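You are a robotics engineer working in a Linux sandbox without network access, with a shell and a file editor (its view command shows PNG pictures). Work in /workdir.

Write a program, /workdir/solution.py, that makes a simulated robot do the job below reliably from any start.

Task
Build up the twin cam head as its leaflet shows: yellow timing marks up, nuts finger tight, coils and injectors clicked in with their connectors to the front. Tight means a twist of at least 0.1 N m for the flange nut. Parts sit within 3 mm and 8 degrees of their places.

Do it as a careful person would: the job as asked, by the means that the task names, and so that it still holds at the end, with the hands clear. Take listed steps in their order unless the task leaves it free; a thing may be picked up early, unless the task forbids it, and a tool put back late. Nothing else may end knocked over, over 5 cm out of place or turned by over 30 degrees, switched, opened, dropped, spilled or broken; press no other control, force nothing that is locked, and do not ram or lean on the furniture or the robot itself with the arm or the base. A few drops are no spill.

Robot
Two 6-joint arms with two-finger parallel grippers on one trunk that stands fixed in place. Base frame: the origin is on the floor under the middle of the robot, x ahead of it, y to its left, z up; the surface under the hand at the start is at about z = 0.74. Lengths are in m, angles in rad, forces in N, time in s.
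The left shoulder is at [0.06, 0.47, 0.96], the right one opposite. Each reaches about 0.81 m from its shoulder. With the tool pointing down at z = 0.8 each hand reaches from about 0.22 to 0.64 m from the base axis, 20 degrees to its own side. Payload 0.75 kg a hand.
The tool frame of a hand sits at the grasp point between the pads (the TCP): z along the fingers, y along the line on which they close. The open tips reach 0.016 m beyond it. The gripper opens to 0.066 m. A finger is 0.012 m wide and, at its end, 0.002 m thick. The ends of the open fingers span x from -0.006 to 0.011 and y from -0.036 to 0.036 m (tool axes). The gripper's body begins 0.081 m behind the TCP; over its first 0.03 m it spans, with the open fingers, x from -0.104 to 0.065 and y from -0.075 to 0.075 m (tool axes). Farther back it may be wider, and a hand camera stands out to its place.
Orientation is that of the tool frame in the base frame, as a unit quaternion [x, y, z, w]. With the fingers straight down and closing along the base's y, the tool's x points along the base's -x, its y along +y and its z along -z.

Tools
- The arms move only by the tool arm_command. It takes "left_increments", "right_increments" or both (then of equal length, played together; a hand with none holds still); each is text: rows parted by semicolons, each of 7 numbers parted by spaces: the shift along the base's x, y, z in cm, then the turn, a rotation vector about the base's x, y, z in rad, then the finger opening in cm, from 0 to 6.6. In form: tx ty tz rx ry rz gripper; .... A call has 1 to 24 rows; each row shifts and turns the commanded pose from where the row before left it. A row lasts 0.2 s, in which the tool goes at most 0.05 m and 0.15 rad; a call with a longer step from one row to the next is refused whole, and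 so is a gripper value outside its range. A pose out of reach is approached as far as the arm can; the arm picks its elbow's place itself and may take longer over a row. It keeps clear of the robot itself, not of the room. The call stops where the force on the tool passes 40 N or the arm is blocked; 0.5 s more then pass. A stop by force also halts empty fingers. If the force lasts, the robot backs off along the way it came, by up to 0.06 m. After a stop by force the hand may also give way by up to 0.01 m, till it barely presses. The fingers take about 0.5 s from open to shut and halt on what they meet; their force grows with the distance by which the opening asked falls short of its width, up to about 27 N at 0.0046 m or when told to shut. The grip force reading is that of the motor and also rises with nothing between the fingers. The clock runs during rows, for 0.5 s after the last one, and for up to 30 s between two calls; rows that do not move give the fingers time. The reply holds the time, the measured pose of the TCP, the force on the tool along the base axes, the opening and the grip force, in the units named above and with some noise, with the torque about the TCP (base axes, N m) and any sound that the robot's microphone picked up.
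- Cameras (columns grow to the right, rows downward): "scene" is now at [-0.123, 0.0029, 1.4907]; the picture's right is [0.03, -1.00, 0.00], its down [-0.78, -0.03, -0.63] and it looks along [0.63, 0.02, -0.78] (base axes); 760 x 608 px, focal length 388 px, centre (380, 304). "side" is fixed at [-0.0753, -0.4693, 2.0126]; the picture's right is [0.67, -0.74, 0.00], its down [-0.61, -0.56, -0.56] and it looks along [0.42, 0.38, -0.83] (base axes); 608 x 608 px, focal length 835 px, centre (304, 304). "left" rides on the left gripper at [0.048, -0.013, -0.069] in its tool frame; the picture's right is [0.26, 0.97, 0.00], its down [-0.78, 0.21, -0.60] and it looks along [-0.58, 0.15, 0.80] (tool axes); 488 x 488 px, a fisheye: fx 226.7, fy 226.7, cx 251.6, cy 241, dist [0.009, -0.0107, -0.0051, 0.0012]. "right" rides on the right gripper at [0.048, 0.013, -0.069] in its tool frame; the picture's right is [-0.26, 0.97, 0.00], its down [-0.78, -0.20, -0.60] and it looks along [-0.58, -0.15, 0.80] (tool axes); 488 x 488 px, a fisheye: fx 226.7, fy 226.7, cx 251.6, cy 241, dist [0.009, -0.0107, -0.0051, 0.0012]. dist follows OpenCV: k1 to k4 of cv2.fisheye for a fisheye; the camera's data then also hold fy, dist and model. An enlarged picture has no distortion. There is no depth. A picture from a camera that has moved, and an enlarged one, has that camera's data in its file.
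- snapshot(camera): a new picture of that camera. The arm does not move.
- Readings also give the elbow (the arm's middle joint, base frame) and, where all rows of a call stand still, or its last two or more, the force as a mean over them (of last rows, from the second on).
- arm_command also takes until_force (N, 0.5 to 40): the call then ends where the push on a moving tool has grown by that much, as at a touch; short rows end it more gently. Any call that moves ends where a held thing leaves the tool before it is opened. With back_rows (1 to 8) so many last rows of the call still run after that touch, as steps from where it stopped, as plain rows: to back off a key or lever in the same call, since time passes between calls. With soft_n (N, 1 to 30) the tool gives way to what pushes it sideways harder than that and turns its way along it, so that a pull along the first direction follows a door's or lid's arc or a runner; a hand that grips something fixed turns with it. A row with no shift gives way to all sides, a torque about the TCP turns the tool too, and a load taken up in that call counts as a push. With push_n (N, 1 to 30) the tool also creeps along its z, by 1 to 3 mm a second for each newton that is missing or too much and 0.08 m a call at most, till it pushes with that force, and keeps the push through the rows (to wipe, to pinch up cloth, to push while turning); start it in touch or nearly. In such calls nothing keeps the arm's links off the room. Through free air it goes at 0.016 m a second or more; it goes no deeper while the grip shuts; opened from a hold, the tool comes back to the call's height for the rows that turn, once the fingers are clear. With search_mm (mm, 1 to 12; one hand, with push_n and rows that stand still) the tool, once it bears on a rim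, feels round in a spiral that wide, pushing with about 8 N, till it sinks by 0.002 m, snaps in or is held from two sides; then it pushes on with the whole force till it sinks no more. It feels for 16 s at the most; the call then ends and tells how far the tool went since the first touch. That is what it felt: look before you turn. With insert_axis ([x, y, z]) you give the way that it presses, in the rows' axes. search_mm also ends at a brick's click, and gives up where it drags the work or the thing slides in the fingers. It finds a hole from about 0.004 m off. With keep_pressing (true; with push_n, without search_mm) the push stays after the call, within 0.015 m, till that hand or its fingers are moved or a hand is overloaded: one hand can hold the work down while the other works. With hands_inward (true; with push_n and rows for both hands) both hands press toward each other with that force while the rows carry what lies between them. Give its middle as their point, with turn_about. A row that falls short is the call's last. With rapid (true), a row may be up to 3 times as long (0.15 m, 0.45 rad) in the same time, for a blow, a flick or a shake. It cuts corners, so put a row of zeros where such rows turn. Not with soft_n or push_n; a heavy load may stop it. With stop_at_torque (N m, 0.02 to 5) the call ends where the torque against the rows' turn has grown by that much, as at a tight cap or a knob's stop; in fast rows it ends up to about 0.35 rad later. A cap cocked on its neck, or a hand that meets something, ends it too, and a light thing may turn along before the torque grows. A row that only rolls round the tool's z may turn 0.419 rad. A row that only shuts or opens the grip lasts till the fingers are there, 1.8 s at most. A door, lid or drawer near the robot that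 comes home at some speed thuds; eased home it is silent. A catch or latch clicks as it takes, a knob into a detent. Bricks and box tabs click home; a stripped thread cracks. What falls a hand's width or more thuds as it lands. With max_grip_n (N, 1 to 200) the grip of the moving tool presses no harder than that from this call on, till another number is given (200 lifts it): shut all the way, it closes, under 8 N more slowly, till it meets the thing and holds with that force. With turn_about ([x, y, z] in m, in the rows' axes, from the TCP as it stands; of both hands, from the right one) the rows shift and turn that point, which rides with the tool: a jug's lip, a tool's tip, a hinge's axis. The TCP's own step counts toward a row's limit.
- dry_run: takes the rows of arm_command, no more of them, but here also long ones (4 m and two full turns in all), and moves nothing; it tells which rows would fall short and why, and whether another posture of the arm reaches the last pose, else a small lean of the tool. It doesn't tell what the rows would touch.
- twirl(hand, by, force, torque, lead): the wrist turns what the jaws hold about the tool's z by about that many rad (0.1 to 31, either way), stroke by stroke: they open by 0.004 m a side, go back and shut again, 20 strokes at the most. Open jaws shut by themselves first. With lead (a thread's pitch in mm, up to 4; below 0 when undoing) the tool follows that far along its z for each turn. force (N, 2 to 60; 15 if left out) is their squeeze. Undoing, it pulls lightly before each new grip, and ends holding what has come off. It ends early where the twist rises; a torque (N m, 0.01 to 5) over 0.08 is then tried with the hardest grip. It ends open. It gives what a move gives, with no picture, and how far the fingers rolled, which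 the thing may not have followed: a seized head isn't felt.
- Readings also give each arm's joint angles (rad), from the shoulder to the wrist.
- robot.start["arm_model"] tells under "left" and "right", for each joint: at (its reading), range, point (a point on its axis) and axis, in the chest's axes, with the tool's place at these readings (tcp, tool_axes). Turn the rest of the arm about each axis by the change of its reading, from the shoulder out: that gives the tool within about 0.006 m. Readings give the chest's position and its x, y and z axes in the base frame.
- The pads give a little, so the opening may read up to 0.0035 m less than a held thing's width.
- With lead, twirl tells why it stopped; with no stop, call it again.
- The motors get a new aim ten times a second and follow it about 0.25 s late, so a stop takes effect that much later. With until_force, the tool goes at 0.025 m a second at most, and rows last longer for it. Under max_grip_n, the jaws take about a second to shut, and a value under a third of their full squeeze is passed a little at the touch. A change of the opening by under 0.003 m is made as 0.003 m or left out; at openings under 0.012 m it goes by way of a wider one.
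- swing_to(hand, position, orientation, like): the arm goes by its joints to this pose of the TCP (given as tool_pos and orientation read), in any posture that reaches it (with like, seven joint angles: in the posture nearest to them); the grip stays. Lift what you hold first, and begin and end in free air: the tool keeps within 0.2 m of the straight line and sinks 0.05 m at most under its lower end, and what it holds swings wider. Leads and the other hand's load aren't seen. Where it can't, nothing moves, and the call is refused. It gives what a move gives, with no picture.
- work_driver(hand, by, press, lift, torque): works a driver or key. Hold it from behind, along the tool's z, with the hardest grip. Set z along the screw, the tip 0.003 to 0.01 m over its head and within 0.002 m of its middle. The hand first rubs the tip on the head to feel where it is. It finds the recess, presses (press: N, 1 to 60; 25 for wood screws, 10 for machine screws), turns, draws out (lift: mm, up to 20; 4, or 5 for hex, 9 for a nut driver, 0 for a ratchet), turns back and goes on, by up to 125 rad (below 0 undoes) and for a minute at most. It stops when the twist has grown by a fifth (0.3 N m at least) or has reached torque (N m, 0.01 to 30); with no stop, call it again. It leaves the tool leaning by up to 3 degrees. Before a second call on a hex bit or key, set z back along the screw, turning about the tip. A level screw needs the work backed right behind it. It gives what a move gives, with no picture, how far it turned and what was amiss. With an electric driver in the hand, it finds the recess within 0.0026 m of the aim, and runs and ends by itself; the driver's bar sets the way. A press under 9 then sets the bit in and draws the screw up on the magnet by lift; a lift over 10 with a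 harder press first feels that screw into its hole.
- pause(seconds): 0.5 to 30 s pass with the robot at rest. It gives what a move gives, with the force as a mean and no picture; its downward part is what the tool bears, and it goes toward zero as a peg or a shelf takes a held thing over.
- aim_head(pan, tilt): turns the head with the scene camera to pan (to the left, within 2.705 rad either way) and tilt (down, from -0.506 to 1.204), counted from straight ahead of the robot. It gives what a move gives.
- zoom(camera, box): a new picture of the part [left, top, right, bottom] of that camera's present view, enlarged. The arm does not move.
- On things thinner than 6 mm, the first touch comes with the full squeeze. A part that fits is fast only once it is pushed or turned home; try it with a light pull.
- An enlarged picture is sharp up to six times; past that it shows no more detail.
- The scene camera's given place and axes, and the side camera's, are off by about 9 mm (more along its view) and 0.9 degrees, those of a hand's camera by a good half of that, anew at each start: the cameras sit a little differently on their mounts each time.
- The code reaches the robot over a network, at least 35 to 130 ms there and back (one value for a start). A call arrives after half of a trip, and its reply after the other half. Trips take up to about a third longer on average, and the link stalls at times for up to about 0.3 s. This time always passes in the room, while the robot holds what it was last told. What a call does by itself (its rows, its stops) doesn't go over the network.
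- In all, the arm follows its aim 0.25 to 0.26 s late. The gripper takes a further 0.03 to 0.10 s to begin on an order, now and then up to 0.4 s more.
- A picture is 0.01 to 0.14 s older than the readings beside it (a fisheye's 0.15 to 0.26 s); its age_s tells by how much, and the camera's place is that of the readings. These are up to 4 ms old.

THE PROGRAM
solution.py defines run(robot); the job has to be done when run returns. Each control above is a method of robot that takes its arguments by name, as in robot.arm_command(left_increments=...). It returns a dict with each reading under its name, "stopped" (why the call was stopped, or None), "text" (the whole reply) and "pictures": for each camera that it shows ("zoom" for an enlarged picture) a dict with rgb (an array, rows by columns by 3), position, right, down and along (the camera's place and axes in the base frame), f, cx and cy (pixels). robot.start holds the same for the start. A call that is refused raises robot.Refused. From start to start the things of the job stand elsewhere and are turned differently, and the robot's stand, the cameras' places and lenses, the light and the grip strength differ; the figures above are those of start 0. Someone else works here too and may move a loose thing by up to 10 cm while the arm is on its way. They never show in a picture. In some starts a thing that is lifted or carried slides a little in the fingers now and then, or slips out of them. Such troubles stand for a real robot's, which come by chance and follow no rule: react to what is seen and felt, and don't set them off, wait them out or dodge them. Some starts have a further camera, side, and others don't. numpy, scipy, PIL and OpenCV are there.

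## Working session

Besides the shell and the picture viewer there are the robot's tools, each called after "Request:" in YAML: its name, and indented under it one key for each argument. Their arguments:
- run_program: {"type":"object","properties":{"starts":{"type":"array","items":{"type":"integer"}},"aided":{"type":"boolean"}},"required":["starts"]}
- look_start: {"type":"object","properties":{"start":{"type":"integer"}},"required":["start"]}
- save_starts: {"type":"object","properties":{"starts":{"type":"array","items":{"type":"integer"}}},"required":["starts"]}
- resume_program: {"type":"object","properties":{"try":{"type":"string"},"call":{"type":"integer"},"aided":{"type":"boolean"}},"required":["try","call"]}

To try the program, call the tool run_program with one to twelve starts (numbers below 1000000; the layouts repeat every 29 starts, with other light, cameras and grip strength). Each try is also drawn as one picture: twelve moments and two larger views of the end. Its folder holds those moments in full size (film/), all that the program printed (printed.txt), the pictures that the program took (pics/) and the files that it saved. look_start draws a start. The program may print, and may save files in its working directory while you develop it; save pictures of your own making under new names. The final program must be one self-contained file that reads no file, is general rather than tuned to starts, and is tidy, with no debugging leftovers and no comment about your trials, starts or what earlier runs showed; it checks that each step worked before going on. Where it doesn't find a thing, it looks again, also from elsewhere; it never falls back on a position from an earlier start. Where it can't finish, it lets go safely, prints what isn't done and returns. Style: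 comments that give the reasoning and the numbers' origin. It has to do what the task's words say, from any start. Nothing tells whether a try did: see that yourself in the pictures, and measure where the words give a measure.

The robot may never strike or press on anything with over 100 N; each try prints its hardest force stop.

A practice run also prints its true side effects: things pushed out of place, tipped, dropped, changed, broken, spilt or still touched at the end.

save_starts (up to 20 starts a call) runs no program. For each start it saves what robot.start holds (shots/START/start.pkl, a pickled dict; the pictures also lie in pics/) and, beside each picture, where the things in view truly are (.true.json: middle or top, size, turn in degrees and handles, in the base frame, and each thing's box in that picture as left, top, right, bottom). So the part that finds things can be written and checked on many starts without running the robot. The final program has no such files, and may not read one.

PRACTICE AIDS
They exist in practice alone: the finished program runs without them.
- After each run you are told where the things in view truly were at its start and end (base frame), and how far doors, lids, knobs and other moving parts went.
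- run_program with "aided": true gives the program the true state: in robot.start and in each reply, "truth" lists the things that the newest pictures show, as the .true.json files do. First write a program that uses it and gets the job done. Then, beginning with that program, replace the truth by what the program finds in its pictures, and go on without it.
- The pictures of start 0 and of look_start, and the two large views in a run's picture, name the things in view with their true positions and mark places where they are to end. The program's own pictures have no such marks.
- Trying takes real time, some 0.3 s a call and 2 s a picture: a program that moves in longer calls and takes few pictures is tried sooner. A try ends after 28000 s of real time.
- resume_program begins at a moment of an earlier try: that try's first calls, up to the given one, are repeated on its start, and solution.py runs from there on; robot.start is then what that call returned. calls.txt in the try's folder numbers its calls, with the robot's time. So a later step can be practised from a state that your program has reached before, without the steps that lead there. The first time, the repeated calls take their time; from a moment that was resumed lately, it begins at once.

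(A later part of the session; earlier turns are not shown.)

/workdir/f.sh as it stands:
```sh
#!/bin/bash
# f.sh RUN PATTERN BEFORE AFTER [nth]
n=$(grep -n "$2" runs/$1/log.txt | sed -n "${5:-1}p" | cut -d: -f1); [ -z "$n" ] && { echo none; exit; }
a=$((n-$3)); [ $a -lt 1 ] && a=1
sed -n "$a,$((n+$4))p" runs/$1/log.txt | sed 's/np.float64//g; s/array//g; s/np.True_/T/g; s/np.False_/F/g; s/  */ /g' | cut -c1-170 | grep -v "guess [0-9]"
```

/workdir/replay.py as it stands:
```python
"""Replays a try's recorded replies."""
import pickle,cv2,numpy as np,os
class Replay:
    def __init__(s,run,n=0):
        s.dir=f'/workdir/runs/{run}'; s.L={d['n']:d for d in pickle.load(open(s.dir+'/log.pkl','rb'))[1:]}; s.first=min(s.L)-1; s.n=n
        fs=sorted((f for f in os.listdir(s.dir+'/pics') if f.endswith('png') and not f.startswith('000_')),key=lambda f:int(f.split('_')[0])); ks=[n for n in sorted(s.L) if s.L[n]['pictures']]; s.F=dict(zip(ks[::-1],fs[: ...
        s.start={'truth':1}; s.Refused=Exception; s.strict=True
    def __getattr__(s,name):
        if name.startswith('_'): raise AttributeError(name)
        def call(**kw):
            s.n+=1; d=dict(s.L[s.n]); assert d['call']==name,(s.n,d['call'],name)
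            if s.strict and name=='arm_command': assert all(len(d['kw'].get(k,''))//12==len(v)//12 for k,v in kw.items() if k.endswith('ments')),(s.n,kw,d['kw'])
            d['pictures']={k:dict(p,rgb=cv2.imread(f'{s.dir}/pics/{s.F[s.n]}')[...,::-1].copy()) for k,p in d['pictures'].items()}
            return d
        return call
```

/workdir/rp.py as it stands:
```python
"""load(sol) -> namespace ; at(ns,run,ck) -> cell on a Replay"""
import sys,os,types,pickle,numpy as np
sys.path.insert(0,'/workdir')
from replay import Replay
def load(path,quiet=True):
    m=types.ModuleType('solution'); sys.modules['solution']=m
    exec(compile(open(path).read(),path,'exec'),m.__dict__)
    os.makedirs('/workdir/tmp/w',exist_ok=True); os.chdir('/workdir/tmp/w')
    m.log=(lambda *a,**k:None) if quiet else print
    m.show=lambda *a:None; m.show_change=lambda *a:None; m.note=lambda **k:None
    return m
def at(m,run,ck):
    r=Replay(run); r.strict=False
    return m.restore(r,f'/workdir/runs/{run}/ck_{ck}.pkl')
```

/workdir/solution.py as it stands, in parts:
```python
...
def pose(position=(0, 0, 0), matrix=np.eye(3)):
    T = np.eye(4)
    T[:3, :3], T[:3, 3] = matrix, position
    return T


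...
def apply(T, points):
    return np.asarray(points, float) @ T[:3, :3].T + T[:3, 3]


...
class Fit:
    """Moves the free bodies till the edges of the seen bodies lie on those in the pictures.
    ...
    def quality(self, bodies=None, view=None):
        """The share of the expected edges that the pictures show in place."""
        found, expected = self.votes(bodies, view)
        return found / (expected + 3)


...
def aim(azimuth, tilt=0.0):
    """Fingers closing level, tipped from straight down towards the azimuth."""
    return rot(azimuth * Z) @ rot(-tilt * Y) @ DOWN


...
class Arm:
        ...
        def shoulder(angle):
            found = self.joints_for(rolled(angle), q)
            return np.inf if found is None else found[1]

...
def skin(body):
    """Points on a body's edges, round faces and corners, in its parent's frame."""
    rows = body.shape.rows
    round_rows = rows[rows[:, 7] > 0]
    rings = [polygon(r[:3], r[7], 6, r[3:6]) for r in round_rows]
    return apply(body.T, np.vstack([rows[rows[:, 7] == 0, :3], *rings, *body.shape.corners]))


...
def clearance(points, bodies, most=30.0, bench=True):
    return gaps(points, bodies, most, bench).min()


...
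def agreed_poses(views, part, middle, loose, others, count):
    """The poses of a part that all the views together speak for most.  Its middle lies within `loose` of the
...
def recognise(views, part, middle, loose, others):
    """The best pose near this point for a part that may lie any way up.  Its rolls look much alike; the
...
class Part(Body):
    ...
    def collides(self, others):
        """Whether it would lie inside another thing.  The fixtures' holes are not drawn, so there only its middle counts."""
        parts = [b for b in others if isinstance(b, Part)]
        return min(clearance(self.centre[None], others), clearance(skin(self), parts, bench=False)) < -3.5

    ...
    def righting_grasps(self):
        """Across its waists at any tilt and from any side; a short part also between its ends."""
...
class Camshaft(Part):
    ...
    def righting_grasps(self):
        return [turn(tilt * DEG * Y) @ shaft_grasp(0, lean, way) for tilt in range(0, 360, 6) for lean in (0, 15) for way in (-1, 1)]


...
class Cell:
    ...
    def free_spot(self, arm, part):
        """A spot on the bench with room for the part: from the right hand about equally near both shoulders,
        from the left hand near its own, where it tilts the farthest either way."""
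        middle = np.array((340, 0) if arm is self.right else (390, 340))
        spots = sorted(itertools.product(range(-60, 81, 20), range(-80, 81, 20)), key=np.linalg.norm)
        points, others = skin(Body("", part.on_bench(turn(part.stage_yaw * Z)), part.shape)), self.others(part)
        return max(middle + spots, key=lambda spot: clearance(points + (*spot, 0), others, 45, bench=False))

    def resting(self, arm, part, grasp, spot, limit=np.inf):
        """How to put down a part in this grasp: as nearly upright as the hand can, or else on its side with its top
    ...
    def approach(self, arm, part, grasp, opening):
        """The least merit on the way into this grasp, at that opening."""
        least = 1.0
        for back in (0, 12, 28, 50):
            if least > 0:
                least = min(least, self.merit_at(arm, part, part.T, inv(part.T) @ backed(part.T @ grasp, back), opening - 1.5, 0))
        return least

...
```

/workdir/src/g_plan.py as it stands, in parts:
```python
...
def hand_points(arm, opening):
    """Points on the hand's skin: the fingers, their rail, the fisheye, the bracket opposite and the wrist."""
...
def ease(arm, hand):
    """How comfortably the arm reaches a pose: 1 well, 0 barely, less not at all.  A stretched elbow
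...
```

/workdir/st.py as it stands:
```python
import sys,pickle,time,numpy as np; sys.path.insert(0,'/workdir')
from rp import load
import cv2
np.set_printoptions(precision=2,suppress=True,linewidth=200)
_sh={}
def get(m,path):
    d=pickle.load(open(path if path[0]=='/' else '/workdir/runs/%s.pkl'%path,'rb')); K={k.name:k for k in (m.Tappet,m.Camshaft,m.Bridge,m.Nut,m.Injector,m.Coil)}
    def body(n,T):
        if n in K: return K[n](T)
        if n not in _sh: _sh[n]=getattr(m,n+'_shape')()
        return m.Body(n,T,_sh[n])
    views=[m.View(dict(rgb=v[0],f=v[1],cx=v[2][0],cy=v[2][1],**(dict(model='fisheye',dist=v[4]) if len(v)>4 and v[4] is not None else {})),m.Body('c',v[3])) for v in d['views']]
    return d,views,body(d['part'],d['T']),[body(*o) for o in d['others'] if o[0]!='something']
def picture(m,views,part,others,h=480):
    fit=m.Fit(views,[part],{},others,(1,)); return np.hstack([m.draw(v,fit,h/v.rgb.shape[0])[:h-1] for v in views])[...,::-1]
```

View /workdir/tmp/a.jpg

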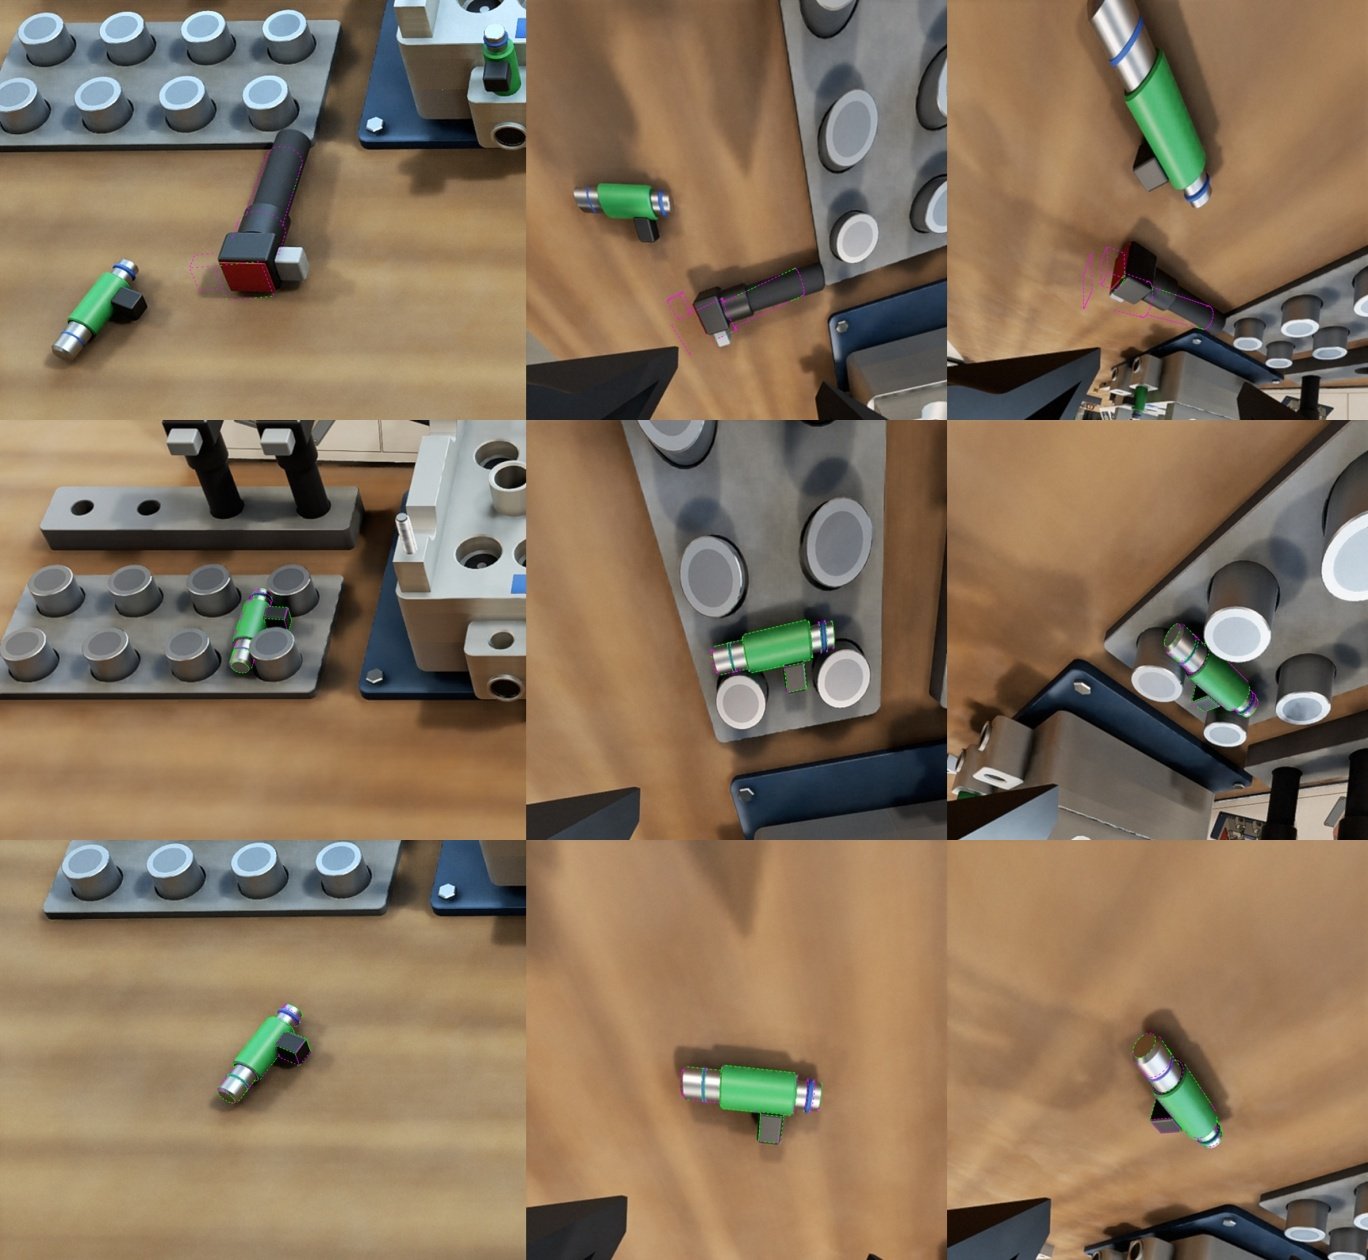

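```bash
cd /workdir && cat > tmp/r5.py <<'E'
import sys; sys.path.insert(0,'/workdir')
from st import *
m=load('/workdir/solution.py',quiet=False)
d,views,part,others=get(m,'061_start64/site513')
for b in others:
    if isinstance(b,m.Part) and b.name in('injector','coil'): print(b.name,b.centre,b.T[:3,2])
T=next(m.agreed_poses(views,part,d['middle'],d['loose'],others,8))
ims=[]
for S in part.rolls[::3]:
    part.T=T@S
    f=m.Fit(views,[part],{part:np.r_[3,3,3,.08,.08,.2]},others,(5,3,1.5,1,1)); print(f.quality(),[f.quality(None,v) for v in views],part.centre,part.T[:3,2],part.T[:3,0],part.collides(others),m.clearance(m.skin(part),others))
    ims.append(picture(m,views,part,others,330))
cv2.imwrite('tmp/b.jpg',np.vstack(ims))
E
python3 tmp/r5.py
```

```text
injector [389.91 335.53 748.16] [ 0.92 -0.39 -0.  ]
injector [488.15 167.25 818.75] [ 0. -0.  1.]
coil [649.03 324.08 796.01] [-0.01 -0.01  1.  ]
0.4478927728794013 [np.float64(0.32783009483390174), np.float64(0.5006136935886747), np.float64(0.5233303599313531)] [446.9  315.12 754.58] [-1.    0.    0.03] [-0.01 -1.   -0.06] True -7.662204505419798
0.7799775274577172 [np.float64(0.7068583948877052), np.float64(0.8760036845273338), np.float64(0.7445487837175189)] [446.54 306.95 746.07] [-1.    0.03  0.04] [0.04 0.   1.  ] False -13.5683283935183
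0.5293239695307628 [np.float64(0.42897710707934217), np.float64(0.5600385234254537), np.float64(0.6474330024425274)] [446.73 299.34 753.64] [-1.    0.01  0.04] [0.01 1.   0.05] False -2.4701890798532524
0.43577697031556273 [np.float64(0.3027408806457711), np.float64(0.5451673005649431), np.float64(0.49527000135128646)] [447.34 305.28 761.57] [-1.    0.01  0.03] [-0.03  0.21 -0.98] True -3.6040695941307597
```

View /workdir/tmp/b.jpg

```text
The path /workdir/tmp/b.jpg does not exist. Please provide a valid path.
```

```bash
cd /workdir && cat rp.py | head -30; ls -la tmp/*.jpg | head; find / -name b.jpg -mmin -10 2>/dev/null
```

```text
"""load(sol) -> namespace ; at(ns,run,ck) -> cell on a Replay"""
import sys,os,types,pickle,numpy as np
sys.path.insert(0,'/workdir')
from replay import Replay
def load(path,quiet=True):
    m=types.ModuleType('solution'); sys.modules['solution']=m
    exec(compile(open(path).read(),path,'exec'),m.__dict__)
    os.makedirs('/workdir/tmp/w',exist_ok=True); os.chdir('/workdir/tmp/w')
    m.log=(lambda *a,**k:None) if quiet else print
    m.show=lambda *a:None; m.show_change=lambda *a:None; m.note=lambda **k:None
    return m
def at(m,run,ck):
    r=Replay(run); r.strict=False
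    return m.restore(r,f'/workdir/runs/{run}/ck_{ck}.pkl')
-rw-r--r-- 1 agent agent 416892 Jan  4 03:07 tmp/a.jpg
-rw-r--r-- 1 agent agent 505630 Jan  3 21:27 tmp/m.jpg
-rw-r--r-- 1 agent agent 164589 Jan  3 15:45 tmp/v001_trouble.jpg
-rw-r--r-- 1 agent agent 165022 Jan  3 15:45 tmp/v002_trouble.jpg
-rw-r--r-- 1 agent agent 147254 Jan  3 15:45 tmp/v003_trouble.jpg
-rw-r--r-- 1 agent agent 146007 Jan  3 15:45 tmp/v004_trouble.jpg
-rw-r--r-- 1 agent agent 146312 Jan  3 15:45 tmp/v005_trouble.jpg
-rw-r--r-- 1 agent agent 147047 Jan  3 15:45 tmp/v006_trouble.jpg
-rw-r--r-- 1 agent agent 146994 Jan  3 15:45 tmp/v007_trouble.jpg
-rw-r--r-- 1 agent agent 147268 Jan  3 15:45 tmp/v008_trouble.jpg
```

```bash
cd /workdir && sed -i "s#'tmp/b.jpg'#'/workdir/tmp/b.jpg'#; s/part.rolls\[::3\]/part.rolls[3:7:3]/; s/330/400/" tmp/r5.py && python3 tmp/r5.py >/dev/null; ls -la tmp/b.jpg
```

```text
-rw-r--r-- 1 agent agent 296182 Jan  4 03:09 tmp/b.jpg
```

View /workdir/tmp/b.jpg

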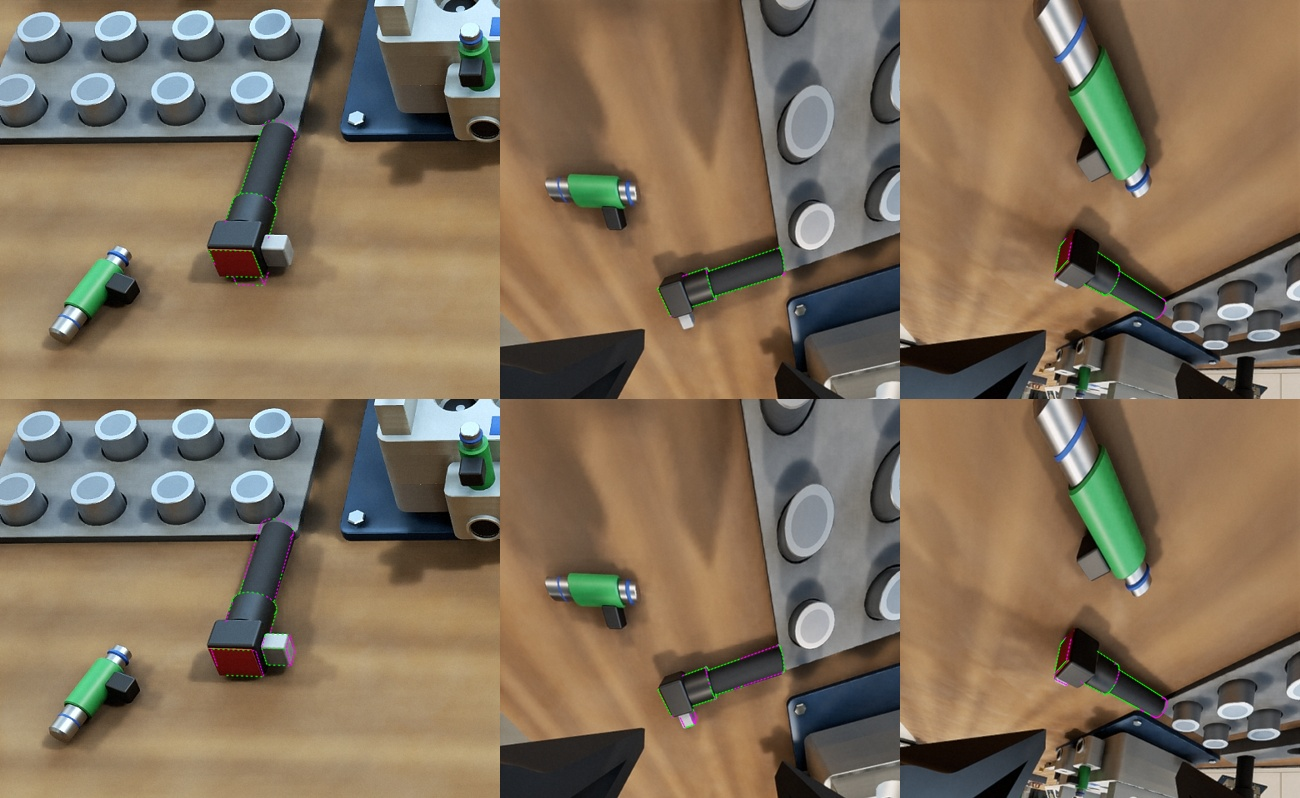

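```bash
cd /workdir && ls runs/061_start64 | grep ck_ | tr '\n' ' '; cat src/d_kin.py | sed -n 1,60p; sed -n 1,60p src/g_plan.py
```

```text
ck_cal.pkl ck_case132.pkl ck_case166.pkl ck_case201.pkl ck_case234.pkl ck_case247.pkl ck_case271.pkl ck_case306.pkl ck_case339.pkl ck_case373.pkl ck_case406.pkl ck_case436.pkl ck_case504.pkl ck_case559.pkl ck_case60.pkl ck_case614.pkl ck_case669.pkl ck_case685.pkl ck_case94.pkl ck_s16.pkl ck_s17.pkl ck_s18.pkl ck_s19.pkl 

# ---------------------------------------------------------------- kinematics

JOINTS = [0, 1, 3, 4, 5, 6]     # the readings list seven joints, of which this arm has six
DOWN = np.diag([-1.0, 1.0, -1.0])


def aim(azimuth, tilt=0.0):
    """Fingers closing level, tipped from straight down towards the azimuth."""
    return rot(azimuth * Z) @ rot(-tilt * Y) @ DOWN


def azimuth_of(hand):
    return np.arctan2(-hand[0, 1], hand[1, 1])


class Kinematics:
    def __init__(self, model, chest):
        self.at = np.array(model["at"])[JOINTS]
        self.low, self.high = np.array(model["range"])[JOINTS].T
        self.points = apply(chest, np.array(model["point"])[JOINTS] * 1000)
        self.axes = unit(np.array(model["axis"])[JOINTS]) @ chest[:3, :3].T
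        self.crosses = np.array([np.cross(axis, np.eye(3)).T for axis in self.axes])
        self.tool = chest @ pose(np.array(model["tcp"]) * 1000, squared(np.array(model["tool_axes"]).T))
        self.shoulder = self.points[1]

    def bearing(self, point):
        return np.arctan2(*(point - self.shoulder)[1::-1])

    def chain(self, q):
        """The tool's pose at these joint angles, and a point on each joint's axis and its direction."""
        T, points, axes = np.eye(4), [], []
        for point, axis, K, angle in zip(self.points, self.axes, self.crosses, q - self.at):
            points.append(apply(T, point))
            axes.append(T[:3, :3] @ axis)
            R = np.eye(3) + np.sin(angle) * K + (1 - np.cos(angle)) * K @ K
            T = T @ pose(point - R @ point, R)
        return T @ self.tool, np.array(points), np.array(axes)

    def forward(self, q):
        return self.chain(q)[0]

    def jacobian(self, q):
        T, points, axes = self.chain(q)
        return T, np.hstack([np.cross(axes, T[:3, 3] - points), axes]).T

    def inverse(self, goal, q):
        """Joint angles near q that reach the goal, or None."""
        q, weight = np.array(q, float), np.array([1, 1, 1, 200, 200, 200.0])
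        for _ in range(60):
            T, J = self.jacobian(q)
            miss, J = weight * difference(goal, T), J * weight[:, None]
            if np.abs(miss).max() < 0.005:
                return q if np.all((q > self.low) & (q < self.high)) else None
            step = np.linalg.solve(J.T @ J + np.eye(6) * (0.01 + np.linalg.norm(miss)), J.T @ miss)
            q += step / max(1, np.abs(step).max() / 0.4)
        return None


# ---------------------------------------------------------------- room for the hand

BENCH = 740.0
NEAREST, FARTHEST = 200.0, 740.0    # the hands reach the bench between these x


def box_points(xs, ys, zs, step=12):
    lines = [np.linspace(a, b, int(abs(b - a) / step) + 2) for a, b in (xs, ys, zs)]
    points = np.array(list(itertools.product(*lines)))
    return points[np.any((points == points.min(0)) | (points == points.max(0)), 1)]


def hand_points(arm, opening):
    """Points on the hand's skin: the fingers, their rail, the fisheye, the bracket opposite and the wrist."""
    points = []
    for side, back in itertools.product((-1, 1), (0, 4, 8, 13, 19, 26, 34, 43, 52, 65, 80)):
        front, rear = 5.2 + 0.193 * back, -5.2 - 0.339 * back
        for x, y in itertools.product(np.linspace(front, rear, 4), (0.094 * back, 0.8 + 0.488 * back)):
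            points.append((x, side * (opening / 2 + y), -back))
    lens = arm.camera.T[1, 3]
    return np.vstack([points, box_points((-40, 22), (-75, 75), (-130, -88)), box_points((-112, -40), (-30, 30), (-150, -98)),
                      box_points((30, 54), (lens - 14, lens + 14), (-96, -78)), box_points((22, 60), (lens - 20, lens + 20), (-125, -96)),
                      box_points((-36, 24), (-30, 30), (-240, -130))])


def skin(body):
    """Points on a body's edges, round faces and corners, in its parent's frame."""
    rows = body.shape.rows
    round_rows = rows[rows[:, 7] > 0]
    rings = [polygon(r[:3], r[7], 6, r[3:6]) for r in round_rows]
    return apply(body.T, np.vstack([rows[rows[:, 7] == 0, :3], *rings, *body.shape.corners]))


def gaps(points, bodies, most=30.0, bench=True):
    """The distance from each of these points to the bodies and the bench."""
    least = np.minimum(most, points[:, 2] - BENCH) if bench else np.full(len(points), float(most))
    for body in bodies:
        local = apply(inv(body.world), points)
        low, high = local.min(0), local.max(0)
        for normals, offsets, middle, radius in body.shape.solids:
            if np.linalg.norm(middle - np.clip(middle, low, high)) < radius + most:
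                least = np.minimum(least, (normals @ local.T - offsets[:, None]).max(0))
    return least


def clearance(points, bodies, most=30.0, bench=True):
    return gaps(points, bodies, most, bench).min()


def posture(arm, hand):
    """The joints for this pose of the hand, with the elbow up and the wrist bent down."""
    away = hand[:3, 3] - arm.kinematics.shoulder
    waist = np.arctan2(away[1], away[0]) * arm.kinematics.axes[0][2]
    roll = wrap(np.arctan2(away[1], away[0]) - np.arctan2(-hand[0, 1], hand[1, 1])) * arm.kinematics.axes[0][2]
    return arm.joints_for(hand, np.array([waist, 0.4, 1.4, 0, 0.9, roll]))


def ease(arm, hand):
```

```bash
cd /workdir && sed -n 60,106p src/g_plan.py; cat > tmp/r6.py <<'E'
import sys; sys.path.insert(0,'/workdir')
from st import *
from rp import at
m=load('/workdir/solution.py',quiet=False)
c=at(m,'061_start64','case234')
part=c.case['wanted']; d,views,p2,others=get(m,'061_start64/site210')
part.T=m.recognise(views,p2,d['middle'],d['loose'],others).T
print(part.T)
arm=c.left; spot=c.free_spot(arm,part); print(spot)
for r in (250,300,354,400,450,500):
  for z in (750,765,800):
    b=-0.38; p=np.r_[arm.kinematics.shoulder[:2]+r*np.array([np.cos(b),np.sin(b)]),z]
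    print(r,z,' '.join('%d:%.2f/%.0f'%(t,m.ease(arm,m.pose(p,m.aim(b,t*m.DEG))),m.clearance(m.apply(m.pose(p,m.aim(b,t*m.DEG)),m.hand_points(arm,24)),[])) for t in (-50,-45,-40,-35,-30,45,50,55,60,65,70)))
E
python3 tmp/r6.py
```

```text
def ease(arm, hand):
    """How comfortably the arm reaches a pose: 1 well, 0 barely, less not at all.  A stretched elbow
    and a straight wrist both blow up the scatter of the commands, and the robot keeps the wrist
    (215 mm behind the fingertips) out of the 170 mm in front of its trunk."""
    q = posture(arm, hand)
    if q is None:
        return -1.0
    return min((q[2] - 0.35) / 0.45, (q[4] - 0.15) / 0.35, (2.3 - abs(q[3])) / 0.5, (2.85 - abs(q[5])) / 0.4,
               (arm.kinematics.high[1] - 0.05 - q[1]) / 0.1, (apply(hand, -215 * Z)[0] - 175) / 30, 1.0)


def within_reach(arm, hand):
    """This pose, tipped about the fingertips as little as makes it easy to reach."""
    away = hand[:3, 3] - arm.kinematics.shoulder
    axis = unit(np.cross(away, Z))
    poses = [moved(hand, np.r_[0, 0, 0, axis * angle * DEG]) for angle in (0, 3, -3, 6, -6, 10, -10, 15, -15, 21, -21, 28, -28)]
    return next((T for T in poses if ease(arm, T) > 0.2), hand)


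def poses_along(*stops):
    """Poses on the straight ways from stop to stop, 15 mm or 0.1 rad apart at most."""
    for a, b in zip(stops, stops[1:]):
        way = difference(b, a)
        for s in np.linspace(0, 1, int(np.linalg.norm(way[:3]) / 15 + np.linalg.norm(way[3:]) / 0.1) + 2):
            yield moved(a, way * s)


def travel(arm, goal, obstacles):
    """Up, across and down to the goal, no higher than clears the obstacles.  Where the wrist would
    come straight or run into its stop on the straight way across, the joints turn evenly instead."""
    def clear(*stops):
        return all(clearance(apply(T, points), obstacles) > 12 for T in poses_along(*stops))

    points = hand_points(arm, max(arm.width, arm.opening))
    if arm.held:
        points = np.vstack([points, skin(arm.held)])
    start, obstacles = arm.hand.T, [b for b in obstacles if b is not arm.held]
    for height in np.arange(min(start[2, 3], goal[2, 3]), 1100, 15):
        stops = [within_reach(arm, shift(z=height - T[2, 3]) @ T) if T[2, 3] < height else T for T in (start, goal)]
        if clear(*stops):
            eases, ends = [ease(arm, T) for T in poses_along(*stops)], [posture(arm, T) for T in stops]
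            if min(eases) < min(0.05, eases[0], eases[-1]) - 0.05 and all(q is not None for q in ends):
                between = np.linspace(*ends, int(np.ptp(ends, axis=0).max() / 0.6) + 3)[1:-1]
                stops[1:1] = [arm.calibration.predict(q)[0] for q in between]
            if len(stops) == 2 or clear(*stops):
                break
    arm.go(*[T for T in stops if T is not start and T is not goal], goal)
   trials 0.41 0.69 0.32 0.47 0.33 0.56 0.21 0.39
[[  0.37  -0.03   0.93 422.65]
 [  0.92  -0.09  -0.38 332.73]
 [  0.1    1.    -0.01 749.03]
 [  0.     0.     0.     1.  ]]
[390 340]
250 750 -50:1.00/-13 -45:1.00/0 -40:1.00/7 -35:1.00/7 -30:1.00/7 45:-3.81/6 50:-4.55/6 55:-5.27/6 60:-1.00/2 65:-1.00/-6 70:-1.00/-14
250 765 -50:1.00/2 -45:1.00/15 -40:1.00/22 -35:1.00/22 -30:1.00/22 45:-3.51/21 50:-4.28/21 55:-5.06/21 60:-1.00/17 65:-1.00/9 70:-1.00/1
250 800 -50:1.00/30 -45:1.00/30 -40:1.00/30 -35:1.00/30 -30:1.00/30 45:-2.61/30 50:-3.40/30 55:-4.29/30 60:-5.20/30 65:-1.00/30 70:-1.00/30
300 750 -50:1.00/-13 -45:1.00/0 -40:1.00/7 -35:1.00/7 -30:1.00/7 45:-3.11/6 50:-3.72/6 55:-4.33/6 60:-4.93/2 65:-5.48/-6 70:-1.00/-14
300 765 -50:1.00/2 -45:1.00/15 -40:1.00/22 -35:1.00/22 -30:1.00/22 45:-2.87/21 50:-3.49/21 55:-4.13/21 60:-4.75/17 65:-5.34/9 70:-1.00/1
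300 800 -50:1.00/30 -45:1.00/30 -40:1.00/30 -35:1.00/30 -30:1.00/30 45:-2.25/30 50:-2.86/30 55:-3.52/30 60:-4.21/30 65:-4.89/30 70:-5.52/30
354 750 -50:1.00/-13 -45:1.00/0 -40:1.00/7 -35:1.00/7 -30:1.00/7 45:-2.57/6 50:-3.10/6 55:-3.63/6 60:-4.16/2 65:-4.67/-6 70:-5.15/-14
354 765 -50:1.00/2 -45:1.00/15 -40:1.00/22 -35:1.00/22 -30:1.00/22 45:-2.39/21 50:-2.92/21 55:-3.46/21 60:-4.01/17 65:-4.54/9 70:-5.04/1
354 800 -50:1.00/30 -45:1.00/30 -40:1.00/30 -35:1.00/30 -30:1.00/30 45:-1.92/30 50:-2.45/30 55:-3.00/30 60:-3.57/30 65:-4.14/30 70:-4.69/30
400 750 -50:0.11/-13 -45:0.96/0 -40:1.00/7 -35:1.00/7 -30:1.00/7 45:-2.19/6 50:-2.67/6 55:-3.16/6 60:-3.65/2 65:-4.13/-6 70:-4.59/-14
400 765 -50:0.45/2 -45:1.00/15 -40:1.00/22 -35:1.00/22 -30:1.00/22 45:-2.04/21 50:-2.52/21 55:-3.02/21 60:-3.52/17 65:-4.01/9 70:-4.48/1
400 800 -50:1.00/30 -45:1.00/30 -40:1.00/30 -35:1.00/30 -30:1.00/30 45:-1.66/30 50:-2.14/30 55:-2.64/30 60:-3.15/30 65:-3.66/30 70:-4.16/30
450 750 -50:-1.00/-13 -45:-1.00/0 -40:-1.00/7 -35:0.52/7 -30:1.00/7 45:-1.81/6 50:-2.26/6 55:-2.72/6 60:-3.18/2 65:-3.63/-6 70:-4.06/-14
450 765 -50:-1.00/2 -45:-1.00/15 -40:-0.29/22 -35:0.82/22 -30:1.00/22 45:-1.68/21 50:-2.14/21 55:-2.60/21 60:-3.07/17 65:-3.52/9 70:-3.96/1
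450 800 -50:-1.00/30 -45:-1.00/30 -40:0.36/30 -35:1.00/30 -30:1.00/30 45:-1.36/30 50:-1.82/30 55:-2.29/30 60:-2.76/30 65:-3.23/30 70:-3.69/30
500 750 -50:-1.00/-13 -45:-1.00/0 -40:-1.00/7 -35:-1.00/7 -30:-1.00/7 45:-1.44/6 50:-1.88/6 55:-2.32/6 60:-2.76/2 65:-3.18/-6 70:-3.60/-14
500 765 -50:-1.00/2 -45:-1.00/15 -40:-1.00/22 -35:-1.00/22 -30:-1.00/22 45:-1.34/21 50:-1.78/21 55:-2.22/21 60:-2.66/17 65:-3.09/9 70:-3.51/1
500 800 -50:-1.00/30 -45:-1.00/30 -40:-1.00/30 -35:-1.00/30 -30:-1.00/30 45:-1.06/30 50:-1.50/30 55:-1.95/30 60:-2.40/30 65:-2.84/30 70:-3.28/30
```

```bash
cd /workdir && cat > tmp/r6.py <<'E'
import sys; sys.path.insert(0,'/workdir')
from st import *
from rp import at
m=load('/workdir/solution.py',quiet=False)
c=at(m,'061_start64','case234')
part=c.case['wanted']; d,views,p2,others=get(m,'061_start64/site210')
part.T=m.recognise(views,p2,d['middle'],d['loose'],others).T
arm=c.left; spot=c.free_spot(arm,part); print(spot)
for waists in ((-40,),(-44,),(-52,)):
    part.waists=waists
    print(waists)
    for g in part.righting_grasps():
        H=part.T@g
        if H[2,2]<-0.55 and abs(H[2,1])<0.3 and g[2,2]<-0.45:
            me=c.approach(arm,part,g,part.narrow)
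            if me>-0.5:
                a,T=c.resting(arm,part,g,spot)
                print('  tilt %.0f'%(np.degrees(np.arccos(-g[2,2]))),g[:3,3],H[:3,1],'merit %.2f'%me,'amiss %.0f'%a,(T@g)[:3,2])
E
python3 tmp/r6.py; grep -n "def injector_shape" -A12 src/c_shapes.py; ./f.sh 061_start65 "put down injector" 1 8 1;  ./f.sh 061_start65 "put down injector" 1 8 2; ./f.sh 061_start66 "put down injector" 14 8 1
```

```text
   trials 0.41 0.69 0.32 0.47 0.33 0.56 0.21 0.39
[390 340]
(-40,)
150:def injector_shape():
151-    """Origin in the middle of its top; the connector points along -x."""
152-    s = Shape(2)
153-    s.rod(-10 * Z, 0 * Z, 5.9, rims=(False, True), sides=False)
154-    s.rod(-6.4 * Z, -3.4 * Z, 6.7, sides=False)                     # upper sealing ring
155-    s.rod(-45.1 * Z, -12.1 * Z, 8.85, rims=(False, False))          # the body, and its chamfered ends
156-    s.rod(-45.8 * Z, -11.4 * Z, 7.9, sides=False)
157-    s.box((-21, -8), (-6.5, 6.5), (-26.9, -16.1))
158-    s.rod(-62.2 * Z, -45.8 * Z, 6.7, rims=(False, False))           # the nozzle, and its tip
159-    s.rod(-INJECTOR_LENGTH * Z, -62.2 * Z, 5.4, rims=(True, False), sides=False)
160-    for z in (-54.2, -52.7):                                        # lower sealing ring
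161-        s.circle(z * Z, 6.8)
162-    return s.done()
 lifted [ 0.14 0.42 25.79 0.29 0.34 -0.1 ] [ 4.1 4.3 -5.3] t 315.9 call 189
 put down injector 9 [396.18 337.75 803.5 ] lean 0 tool [-0.13 0.73 -0.67]
DROP injector 10 25 call 189
 LOST injector [405.54 503.1 833.72 -38.42 -26.86 10.68] None None t 320.4
TROUBLE the injector slipped out of the fingers 
===== click_in [-101. 44. 110.] attempt 1 t 320.4 call 190
 seam [851.2 246.2] [ 91.2 246.2] 1052.3 1052.3 [760 608]
 changed injector [414.82 483.47 763.29] 0.21
== checkpoint case193 call 193
 [site202] trials 0.64 0.28 0.24 0.52 0.51 0.31 0.52 0.22
 lifted [-0.72 -1.75 23.19 -0.15 -0.31 0.65] [ 7.3 1.1 -5. ] t 374.5 call 217
 put down injector 12 [396.58 340. 803.5 ] lean 0 tool [-0.23 -0.8 -0.56]
 [v019] look injector marks 0.67 part 0.45 0.48 [-1.64 0.12 1.79 0.74 -1.35 0.11] hand [ 0.12 0.01 -0.11 0.02 -0.03 -0.1 ]
 lower [ 1.35 -1.84 1.99 -0.08 0.38 -0.2 ] 3.4
 [site66] trials 0.49 0.49 0.55 0.50 0.20 0.19 0.18 0.09
 [v002] site [646.51 497.77 775.27] 20 -> 0.75 [644.68 497.11 774.67] lean 6
 FOUND injector 0.75 True [644.68 497.11 774.67] z [-0.08 -0.06 1. ] 
 grasp injector left merit 0.93 tool [ 0.42 0. -0.91] [ 3.63 0. -23.31]
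 grasp injector left merit 0.93 tool [ 0.42 0. -0.91] [ 3.63 0. -23.31]
 grasp injector left merit 0.96 tool [ 0.42 0. -0.91] [ 3.63 0. -23.31]
 [v003] look injector marks 0.7 part 0.73 0.80 [-0.13 -0.29 -0.06 0.12 1.09 0.92] hand [ 0.12 -0.23 -0.08 0.19 -0.21 -0.05]
 at [-0.53 -0.54 -0.41 0.02 -0.22 -0.12]
 grip 16.5 [-0.37 -0.56 -0.41 0.02 -0.22 -0.12] 32.9
 lifted [-2.07 -0.09 0.56 -0.22 0.77 0. ] [ 26.5 0.3 -23.6] t 121.2 call 77
 STOPPED stopped in row 4 (left hand): the force on the tool passed its limit at 40 N (the readings are from after the stop); the commanded pose is now the measured one [
TROUBLE the left arm was stopped on its way 
===== click_in [-101. -44. 110.] attempt 2 t 122.7 call 78
 put down injector 9 [396.18 342.25 803.5 ] lean 0 tool [ 0.4 0.15 -0.9 ]
 [v004] look injector marks 0.68 part 0.62 0.60 [ 1.32 0.01 -3.48 -0.61 -9.71 -0.03] hand [ 0.34 0.4 -0.62 -0.09 -0.1 -0.13]
 lower [-1.17 -0.3 4. -0.23 -0.35 -0.12] 1.8Traceback (most recent call last):
  File "/workdir/tmp/r6.py", line 18, in <module>
    print('  tilt %.0f'%(np.degrees(np.arccos(-g[2,2]))),g[:3,3],H[:3,1],'merit %.2f'%me,'amiss %.0f'%a,(T@g)[:3,2])
                                                                                                         ~^~
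ValueError: matmul: Input operand 0 does not have enough dimensions (has 0, gufunc core with signature (n?,k),(k,m?)->(n?,m?) requires 1)
```

```bash
cd /workdir && sed -i 's/,(T@g)\[:3,2\])/,T is not None and (T@g)[:3,2])/' tmp/r6.py && python3 tmp/r6.py; ./f.sh 061_start65 "put down injector" 0 14 2 | grep -v "seam\|changed\|checkp";  ./f.sh 061_start65 "put down injector" 0 14 3 | grep -v "seam\|changed\|checkp"; ./f.sh 061_start65 "no way to put" 7 1 1
```

```text
   trials 0.41 0.69 0.32 0.47 0.33 0.56 0.21 0.39
[390 340]
(-40,)
  tilt 56 [ -0.    -1.8  -41.22] [0.37 0.92 0.1 ] merit -0.15 amiss inf False
  tilt 56 [ -0.    -0.83 -40.56] [0.37 0.92 0.1 ] merit -0.32 amiss inf False
(-44,)
  tilt 56 [ -0.    -1.8  -45.22] [0.37 0.92 0.1 ] merit 0.24 amiss 33 [-0.28 -0.78 -0.56]
  tilt 56 [ -0.    -0.83 -44.56] [0.37 0.92 0.1 ] merit 0.48 amiss 23 [-0.   -0.83 -0.56]
(-52,)
  tilt 56 [ -0.    -1.8  -53.22] [0.37 0.92 0.1 ] merit 0.25 amiss 20 [-0.   -0.83 -0.56]
  tilt 56 [ -0.    -0.83 -52.56] [0.37 0.92 0.1 ] merit 0.50 amiss 20 [-0.   -0.83 -0.56]
 put down injector 12 [396.58 340. 803.5 ] lean 0 tool [-0.23 -0.8 -0.56]
 [v019] look injector marks 0.67 part 0.45 0.48 [-1.64 0.12 1.79 0.74 -1.35 0.11] hand [ 0.12 0.01 -0.11 0.02 -0.03 -0.1 ]
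 lower [ 1.35 -1.84 1.99 -0.08 0.38 -0.2 ] 3.4
 lower [ 1.38 -2.03 0.35 -0.26 0.09 -0.14] 8.2
 lower [ 1.31 -2.09 0.29 -0.38 -0.12 -0.25] 9.9
 [site241] trials 0.33 0.47 0.24 0.29 0.37 0.26 0.19 0.19
 [v020] site [384.14 280.36 754. ] 24 -> 0.66 [390.42 280.14 748.09] lean 90
 put down injector 21 [396.58 340. 803.5 ] lean 0 tool [-0.21 0.79 -0.57]
 [v022] look injector marks 0.67 part 0.73 0.74 [ 0.63 0.19 0.28 -0.76 0.98 0.17] hand [-0.01 0.05 0.15 -0.02 0.07 -0.03]
 lower [-1.19 -0.6 1.86 -0.28 0.34 -0.13] 1.7
 lower [-1.19 -0.59 1.18 0.01 0.12 -0.28] 8.3
 [site278] trials 0.37 0.68 0.53 0.30 0.33 0.42 0.23 0.68
 [v023] site [398.52 402.53 754. ] 33 -> 0.69 [406.36 409.42 748.98] lean 91
 FOUND injector 0.69 True [406.36 409.42 748.98] z [-0.68 0.73 -0.01] 
 grasp injector left merit -1.06 tool [ 0.5 0. -0.87] [ 3.46 0. -23. ]
 righting injector left 97 936 82 merit 0.75 tool [-0.03 -0.09 -1. ] closing [ 0.73 0.68 -0.09] at [ -0. -2.17 -40.08] lean 91
 [v024] look injector marks 0.63 part 0.71 0.72 [-0.24 0.13 0.16 -0.88 0.21 0.3 ] hand [-0.03 0.01 -0.1 -0.03 -0.02 -0. ]
 at [-0.74 0.25 -0.78 -0.14 -0.69 0.19]
none
```

```bash
cd /workdir && cat exp/r1.py exp/dB.py exp/slip.py exp/base.py mk.sh; cat sub.py
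```

```text
def experiment(robot):
    c=restore(robot,'/workdir/runs/056_start62/ck_case66.pkl'); k=[s[1] for s in c.steps()].index(c.case['wanted'])
    for p in c.parts(): p.rise=min(p.reach,55); p.misses=0
    whole(c,k,k)
CHANCE.update(camshaft=0.45,bridge=0.55,nut=0.6)
def _rd(self,nut,*a): pass
Job.run_down=_rd
def experiment(robot):
    c=Job(robot); c.survey(); c.calibrate(); checkpoint(c,'cal'); whole(c,8,15)
RND=np.random.default_rng(); _play=Arm.play; _pick=Cell.pick; CHANCE={}; MAXBAD[0]=3
def _p(self,arm,part,grasp,opening):
    _pick(self,arm,part,grasp,opening); arm.slip=None
    if arm.held and not getattr(part,'drops',0) and RND.random()<CHANCE.get(part.name,0):
        arm.slip=0 if RND.random()<0.4 else int(RND.uniform(2,38 if part.weight else 22))
def _pl(self,steps,command,hold=2,opening=None,**o):
    if self.held and getattr(self,'slip',None) is not None and len(steps):
        if self.slip>=len(steps): self.slip-=len(steps)
        else:
            k,self.slip=self.slip,None; self.held.drops=1; w=(self.width+RND.uniform(3.5,6))/10
            rows=[(*s[:3]/10,*s[3:],0) for s in steps[:k]]+[(*s[:3]/10,*s[3:],w) for s in steps[k:k+2*(k>0)]]+[(0,)*6+(w,)]+[(0,)*7]
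            log('DROP',self.held.name,k,len(steps),'call',self.robot.n)
            for a in range(0,len(rows),24):
                self.read(self.robot.arm_command(**{self.side+'_increments':';'.join(' '.join('%.5f'%v for v in r) for r in rows[a:a+24])}))
            self.drive.lose(self.q)
            if self.width<min(self.held.widths)-4.5: self.lost()
            self.grip(0); raise Trouble('did not drop')
    return _play(self,steps,command,hold,opening,**o)
Cell.pick=_p; Arm.play=_pl


def draw(view,fit,scale=1.5):
    im=cv2.resize(view.rgb,None,fx=scale,fy=scale,interpolation=cv2.INTER_CUBIC)
    for e in fit.edges:
        if e.view is not view: continue
        for p,a,o,s in zip(e.pixels,e.along,e.offset,e.strength):
            c=(0,255,0) if abs(o)<1 and s>0.15 else (255,0,255)
            p1=((p+0.5-a*1.2)*scale-0.5)*16; p2=((p+0.5+a*1.2)*scale-0.5)*16
            cv2.line(im,tuple(np.round(p1).astype(int)),tuple(np.round(p2).astype(int)),c,1,cv2.LINE_AA,4)
    return im
NSHOW=[0]; MAXBAD=[1]; DUMP=(); CELL=[None]
def show(fit,tag):
    vs=list(dict.fromkeys(e.view for e in fit.edges)); NSHOW[0]+=1; log('  [v%03d]'%NSHOW[0],end='')
    if vs and DUMP and tag in DUMP:
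        v=vs[-1]; b=[e.body for e in fit.edges if e.body.name==tag and e.body in fit.free]
        if b: pickle.dump(dict(pic=dict(rgb=v.rgb,f=v.f,cx=v.centre[0],cy=v.centre[1],dist=v.dist,model='fisheye' if v.dist is not None else ''),cam=v.camera.world,part=b[0].world,
            fingers=[f.world for a in (CELL[0].left,CELL[0].right) for f in a.fingers]),open('d%03d_%s.pkl'%(NSHOW[0],tag),'wb'))
    if vs: cv2.imwrite('v%03d_%s.jpg'%(NSHOW[0],tag),np.hstack([draw(v,fit,732/v.rgb.shape[0])[:730] for v in vs])[...,::-1])
def six(d): return np.r_[d[:3],d[3:]/DEG].round(2)
def nut_truth(c,arm,at):
    if 'truth' not in c.robot.start: return ''
    at=apply(shift(595,125,740)@inv(c.head.T),at)
    tr=[t for t in c.robot.snapshot(camera=arm.side).get('truth',[]) if 'flange nut' in t['name']]
    if not tr: return None
    t=min(tr,key=lambda t:np.linalg.norm(np.array(t['centre'])*1000-at)); return np.array(t['centre'])*1000-at,t['tilt'],t['yaw']
def film(c,tag,at,reach=120):
    v=c.scene.view(at,reach); NSHOW[0]+=1; cv2.imwrite('v%03d_%s.jpg'%(NSHOW[0],tag),v.rgb[...,::-1])
def whole(c,first=0,last=99,skip=()):
    CELL[0]=c; bad=[]
    for k,s in enumerate(c.steps()):
        if first<=k<=last and k not in skip:
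            try: c.do(*s)
            except Trouble as t:
                print('FAILED',k,t); log('FAILED',k,t); bad.append(k)
                if len(bad)>MAXBAD[0] or 8<=k<=11: break
                s[1].placed=True
            checkpoint(c,'s%02d'%k)
    c.leave(); film(c,'end',c.head.T[:3,3]+100*Z,170); print('ALL DONE' if not bad else 'NOT DONE',bad)
def truth_of(c,part):
    if 'truth' not in c.robot.start: return ''
    at=apply(shift(595,125,740)@inv(c.head.T),part.centre); key={'camshaft':'camshaft','tappet':'tappet','bridge':'bridge','nut':'flange nut'}.get(part.name,part.name)
    r=c.robot.snapshot(camera='scene'); NSHOW[0]+=1; cv2.imwrite('v%03d_trouble.jpg'%NSHOW[0],np.asarray(r['pictures']['scene']['rgb'])[...,::-1])
    tr=sorted([t for t in r.get('truth',[]) if key in t['name']],key=lambda t:np.linalg.norm(np.array(t['centre'])*1000-at))[:2]
    return 'v%03d'%NSHOW[0],at.round(),[(np.array(t['centre'])*1000,t['tilt'],t['yaw']) for t in tr]
def report(t): pass
def dump_case(c,wanted,overview):
    if any(p.fallen for p in c.parts()):
        c.case=dict(wanted=wanted,overview=overview); checkpoint(c,'case%d'%c.robot.n); del c.case
def _gs(s): return dict(s.__dict__,smooth=None,fields={})
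def dump_site(c,part,views,middle,loose):
    n=c.robot.n; others=c.others(*[b for b in c.parts() if b.fallen]); truth=c.robot.snapshot(camera='scene').get('truth')
    pickle.dump(dict(part=part.name,T=part.T,middle=middle,loose=loose,head=c.head.T,truth=truth,others=[(b.name,b.T) for b in others],views=[(v.rgb,v.f,v.centre,v.camera.T,v.dist) for v in views]),open('site%d.pkl'%n,'wb')); log('   [site%d]'%n,end='')
#!/bin/bash
# mk.sh exp/eN.py : sources up to y_, the experiment and the logging wrapper
cd /workdir; cat src/[a-y]_*.py "$@" logwrap.py > solution.py; python3 -m py_compile solution.py
def sub(f,a,b):
    s=open(f).read(); assert s.count(a)==1,(f,a,s.count(a)); open(f,'w').write(s.replace(a,b))
def between(f,a,b,new):
    s=open(f).read(); i=s.index(a); j=s.index(b,i) if b else len(s); open(f,'w').write(s[:i]+new+s[j:])
```

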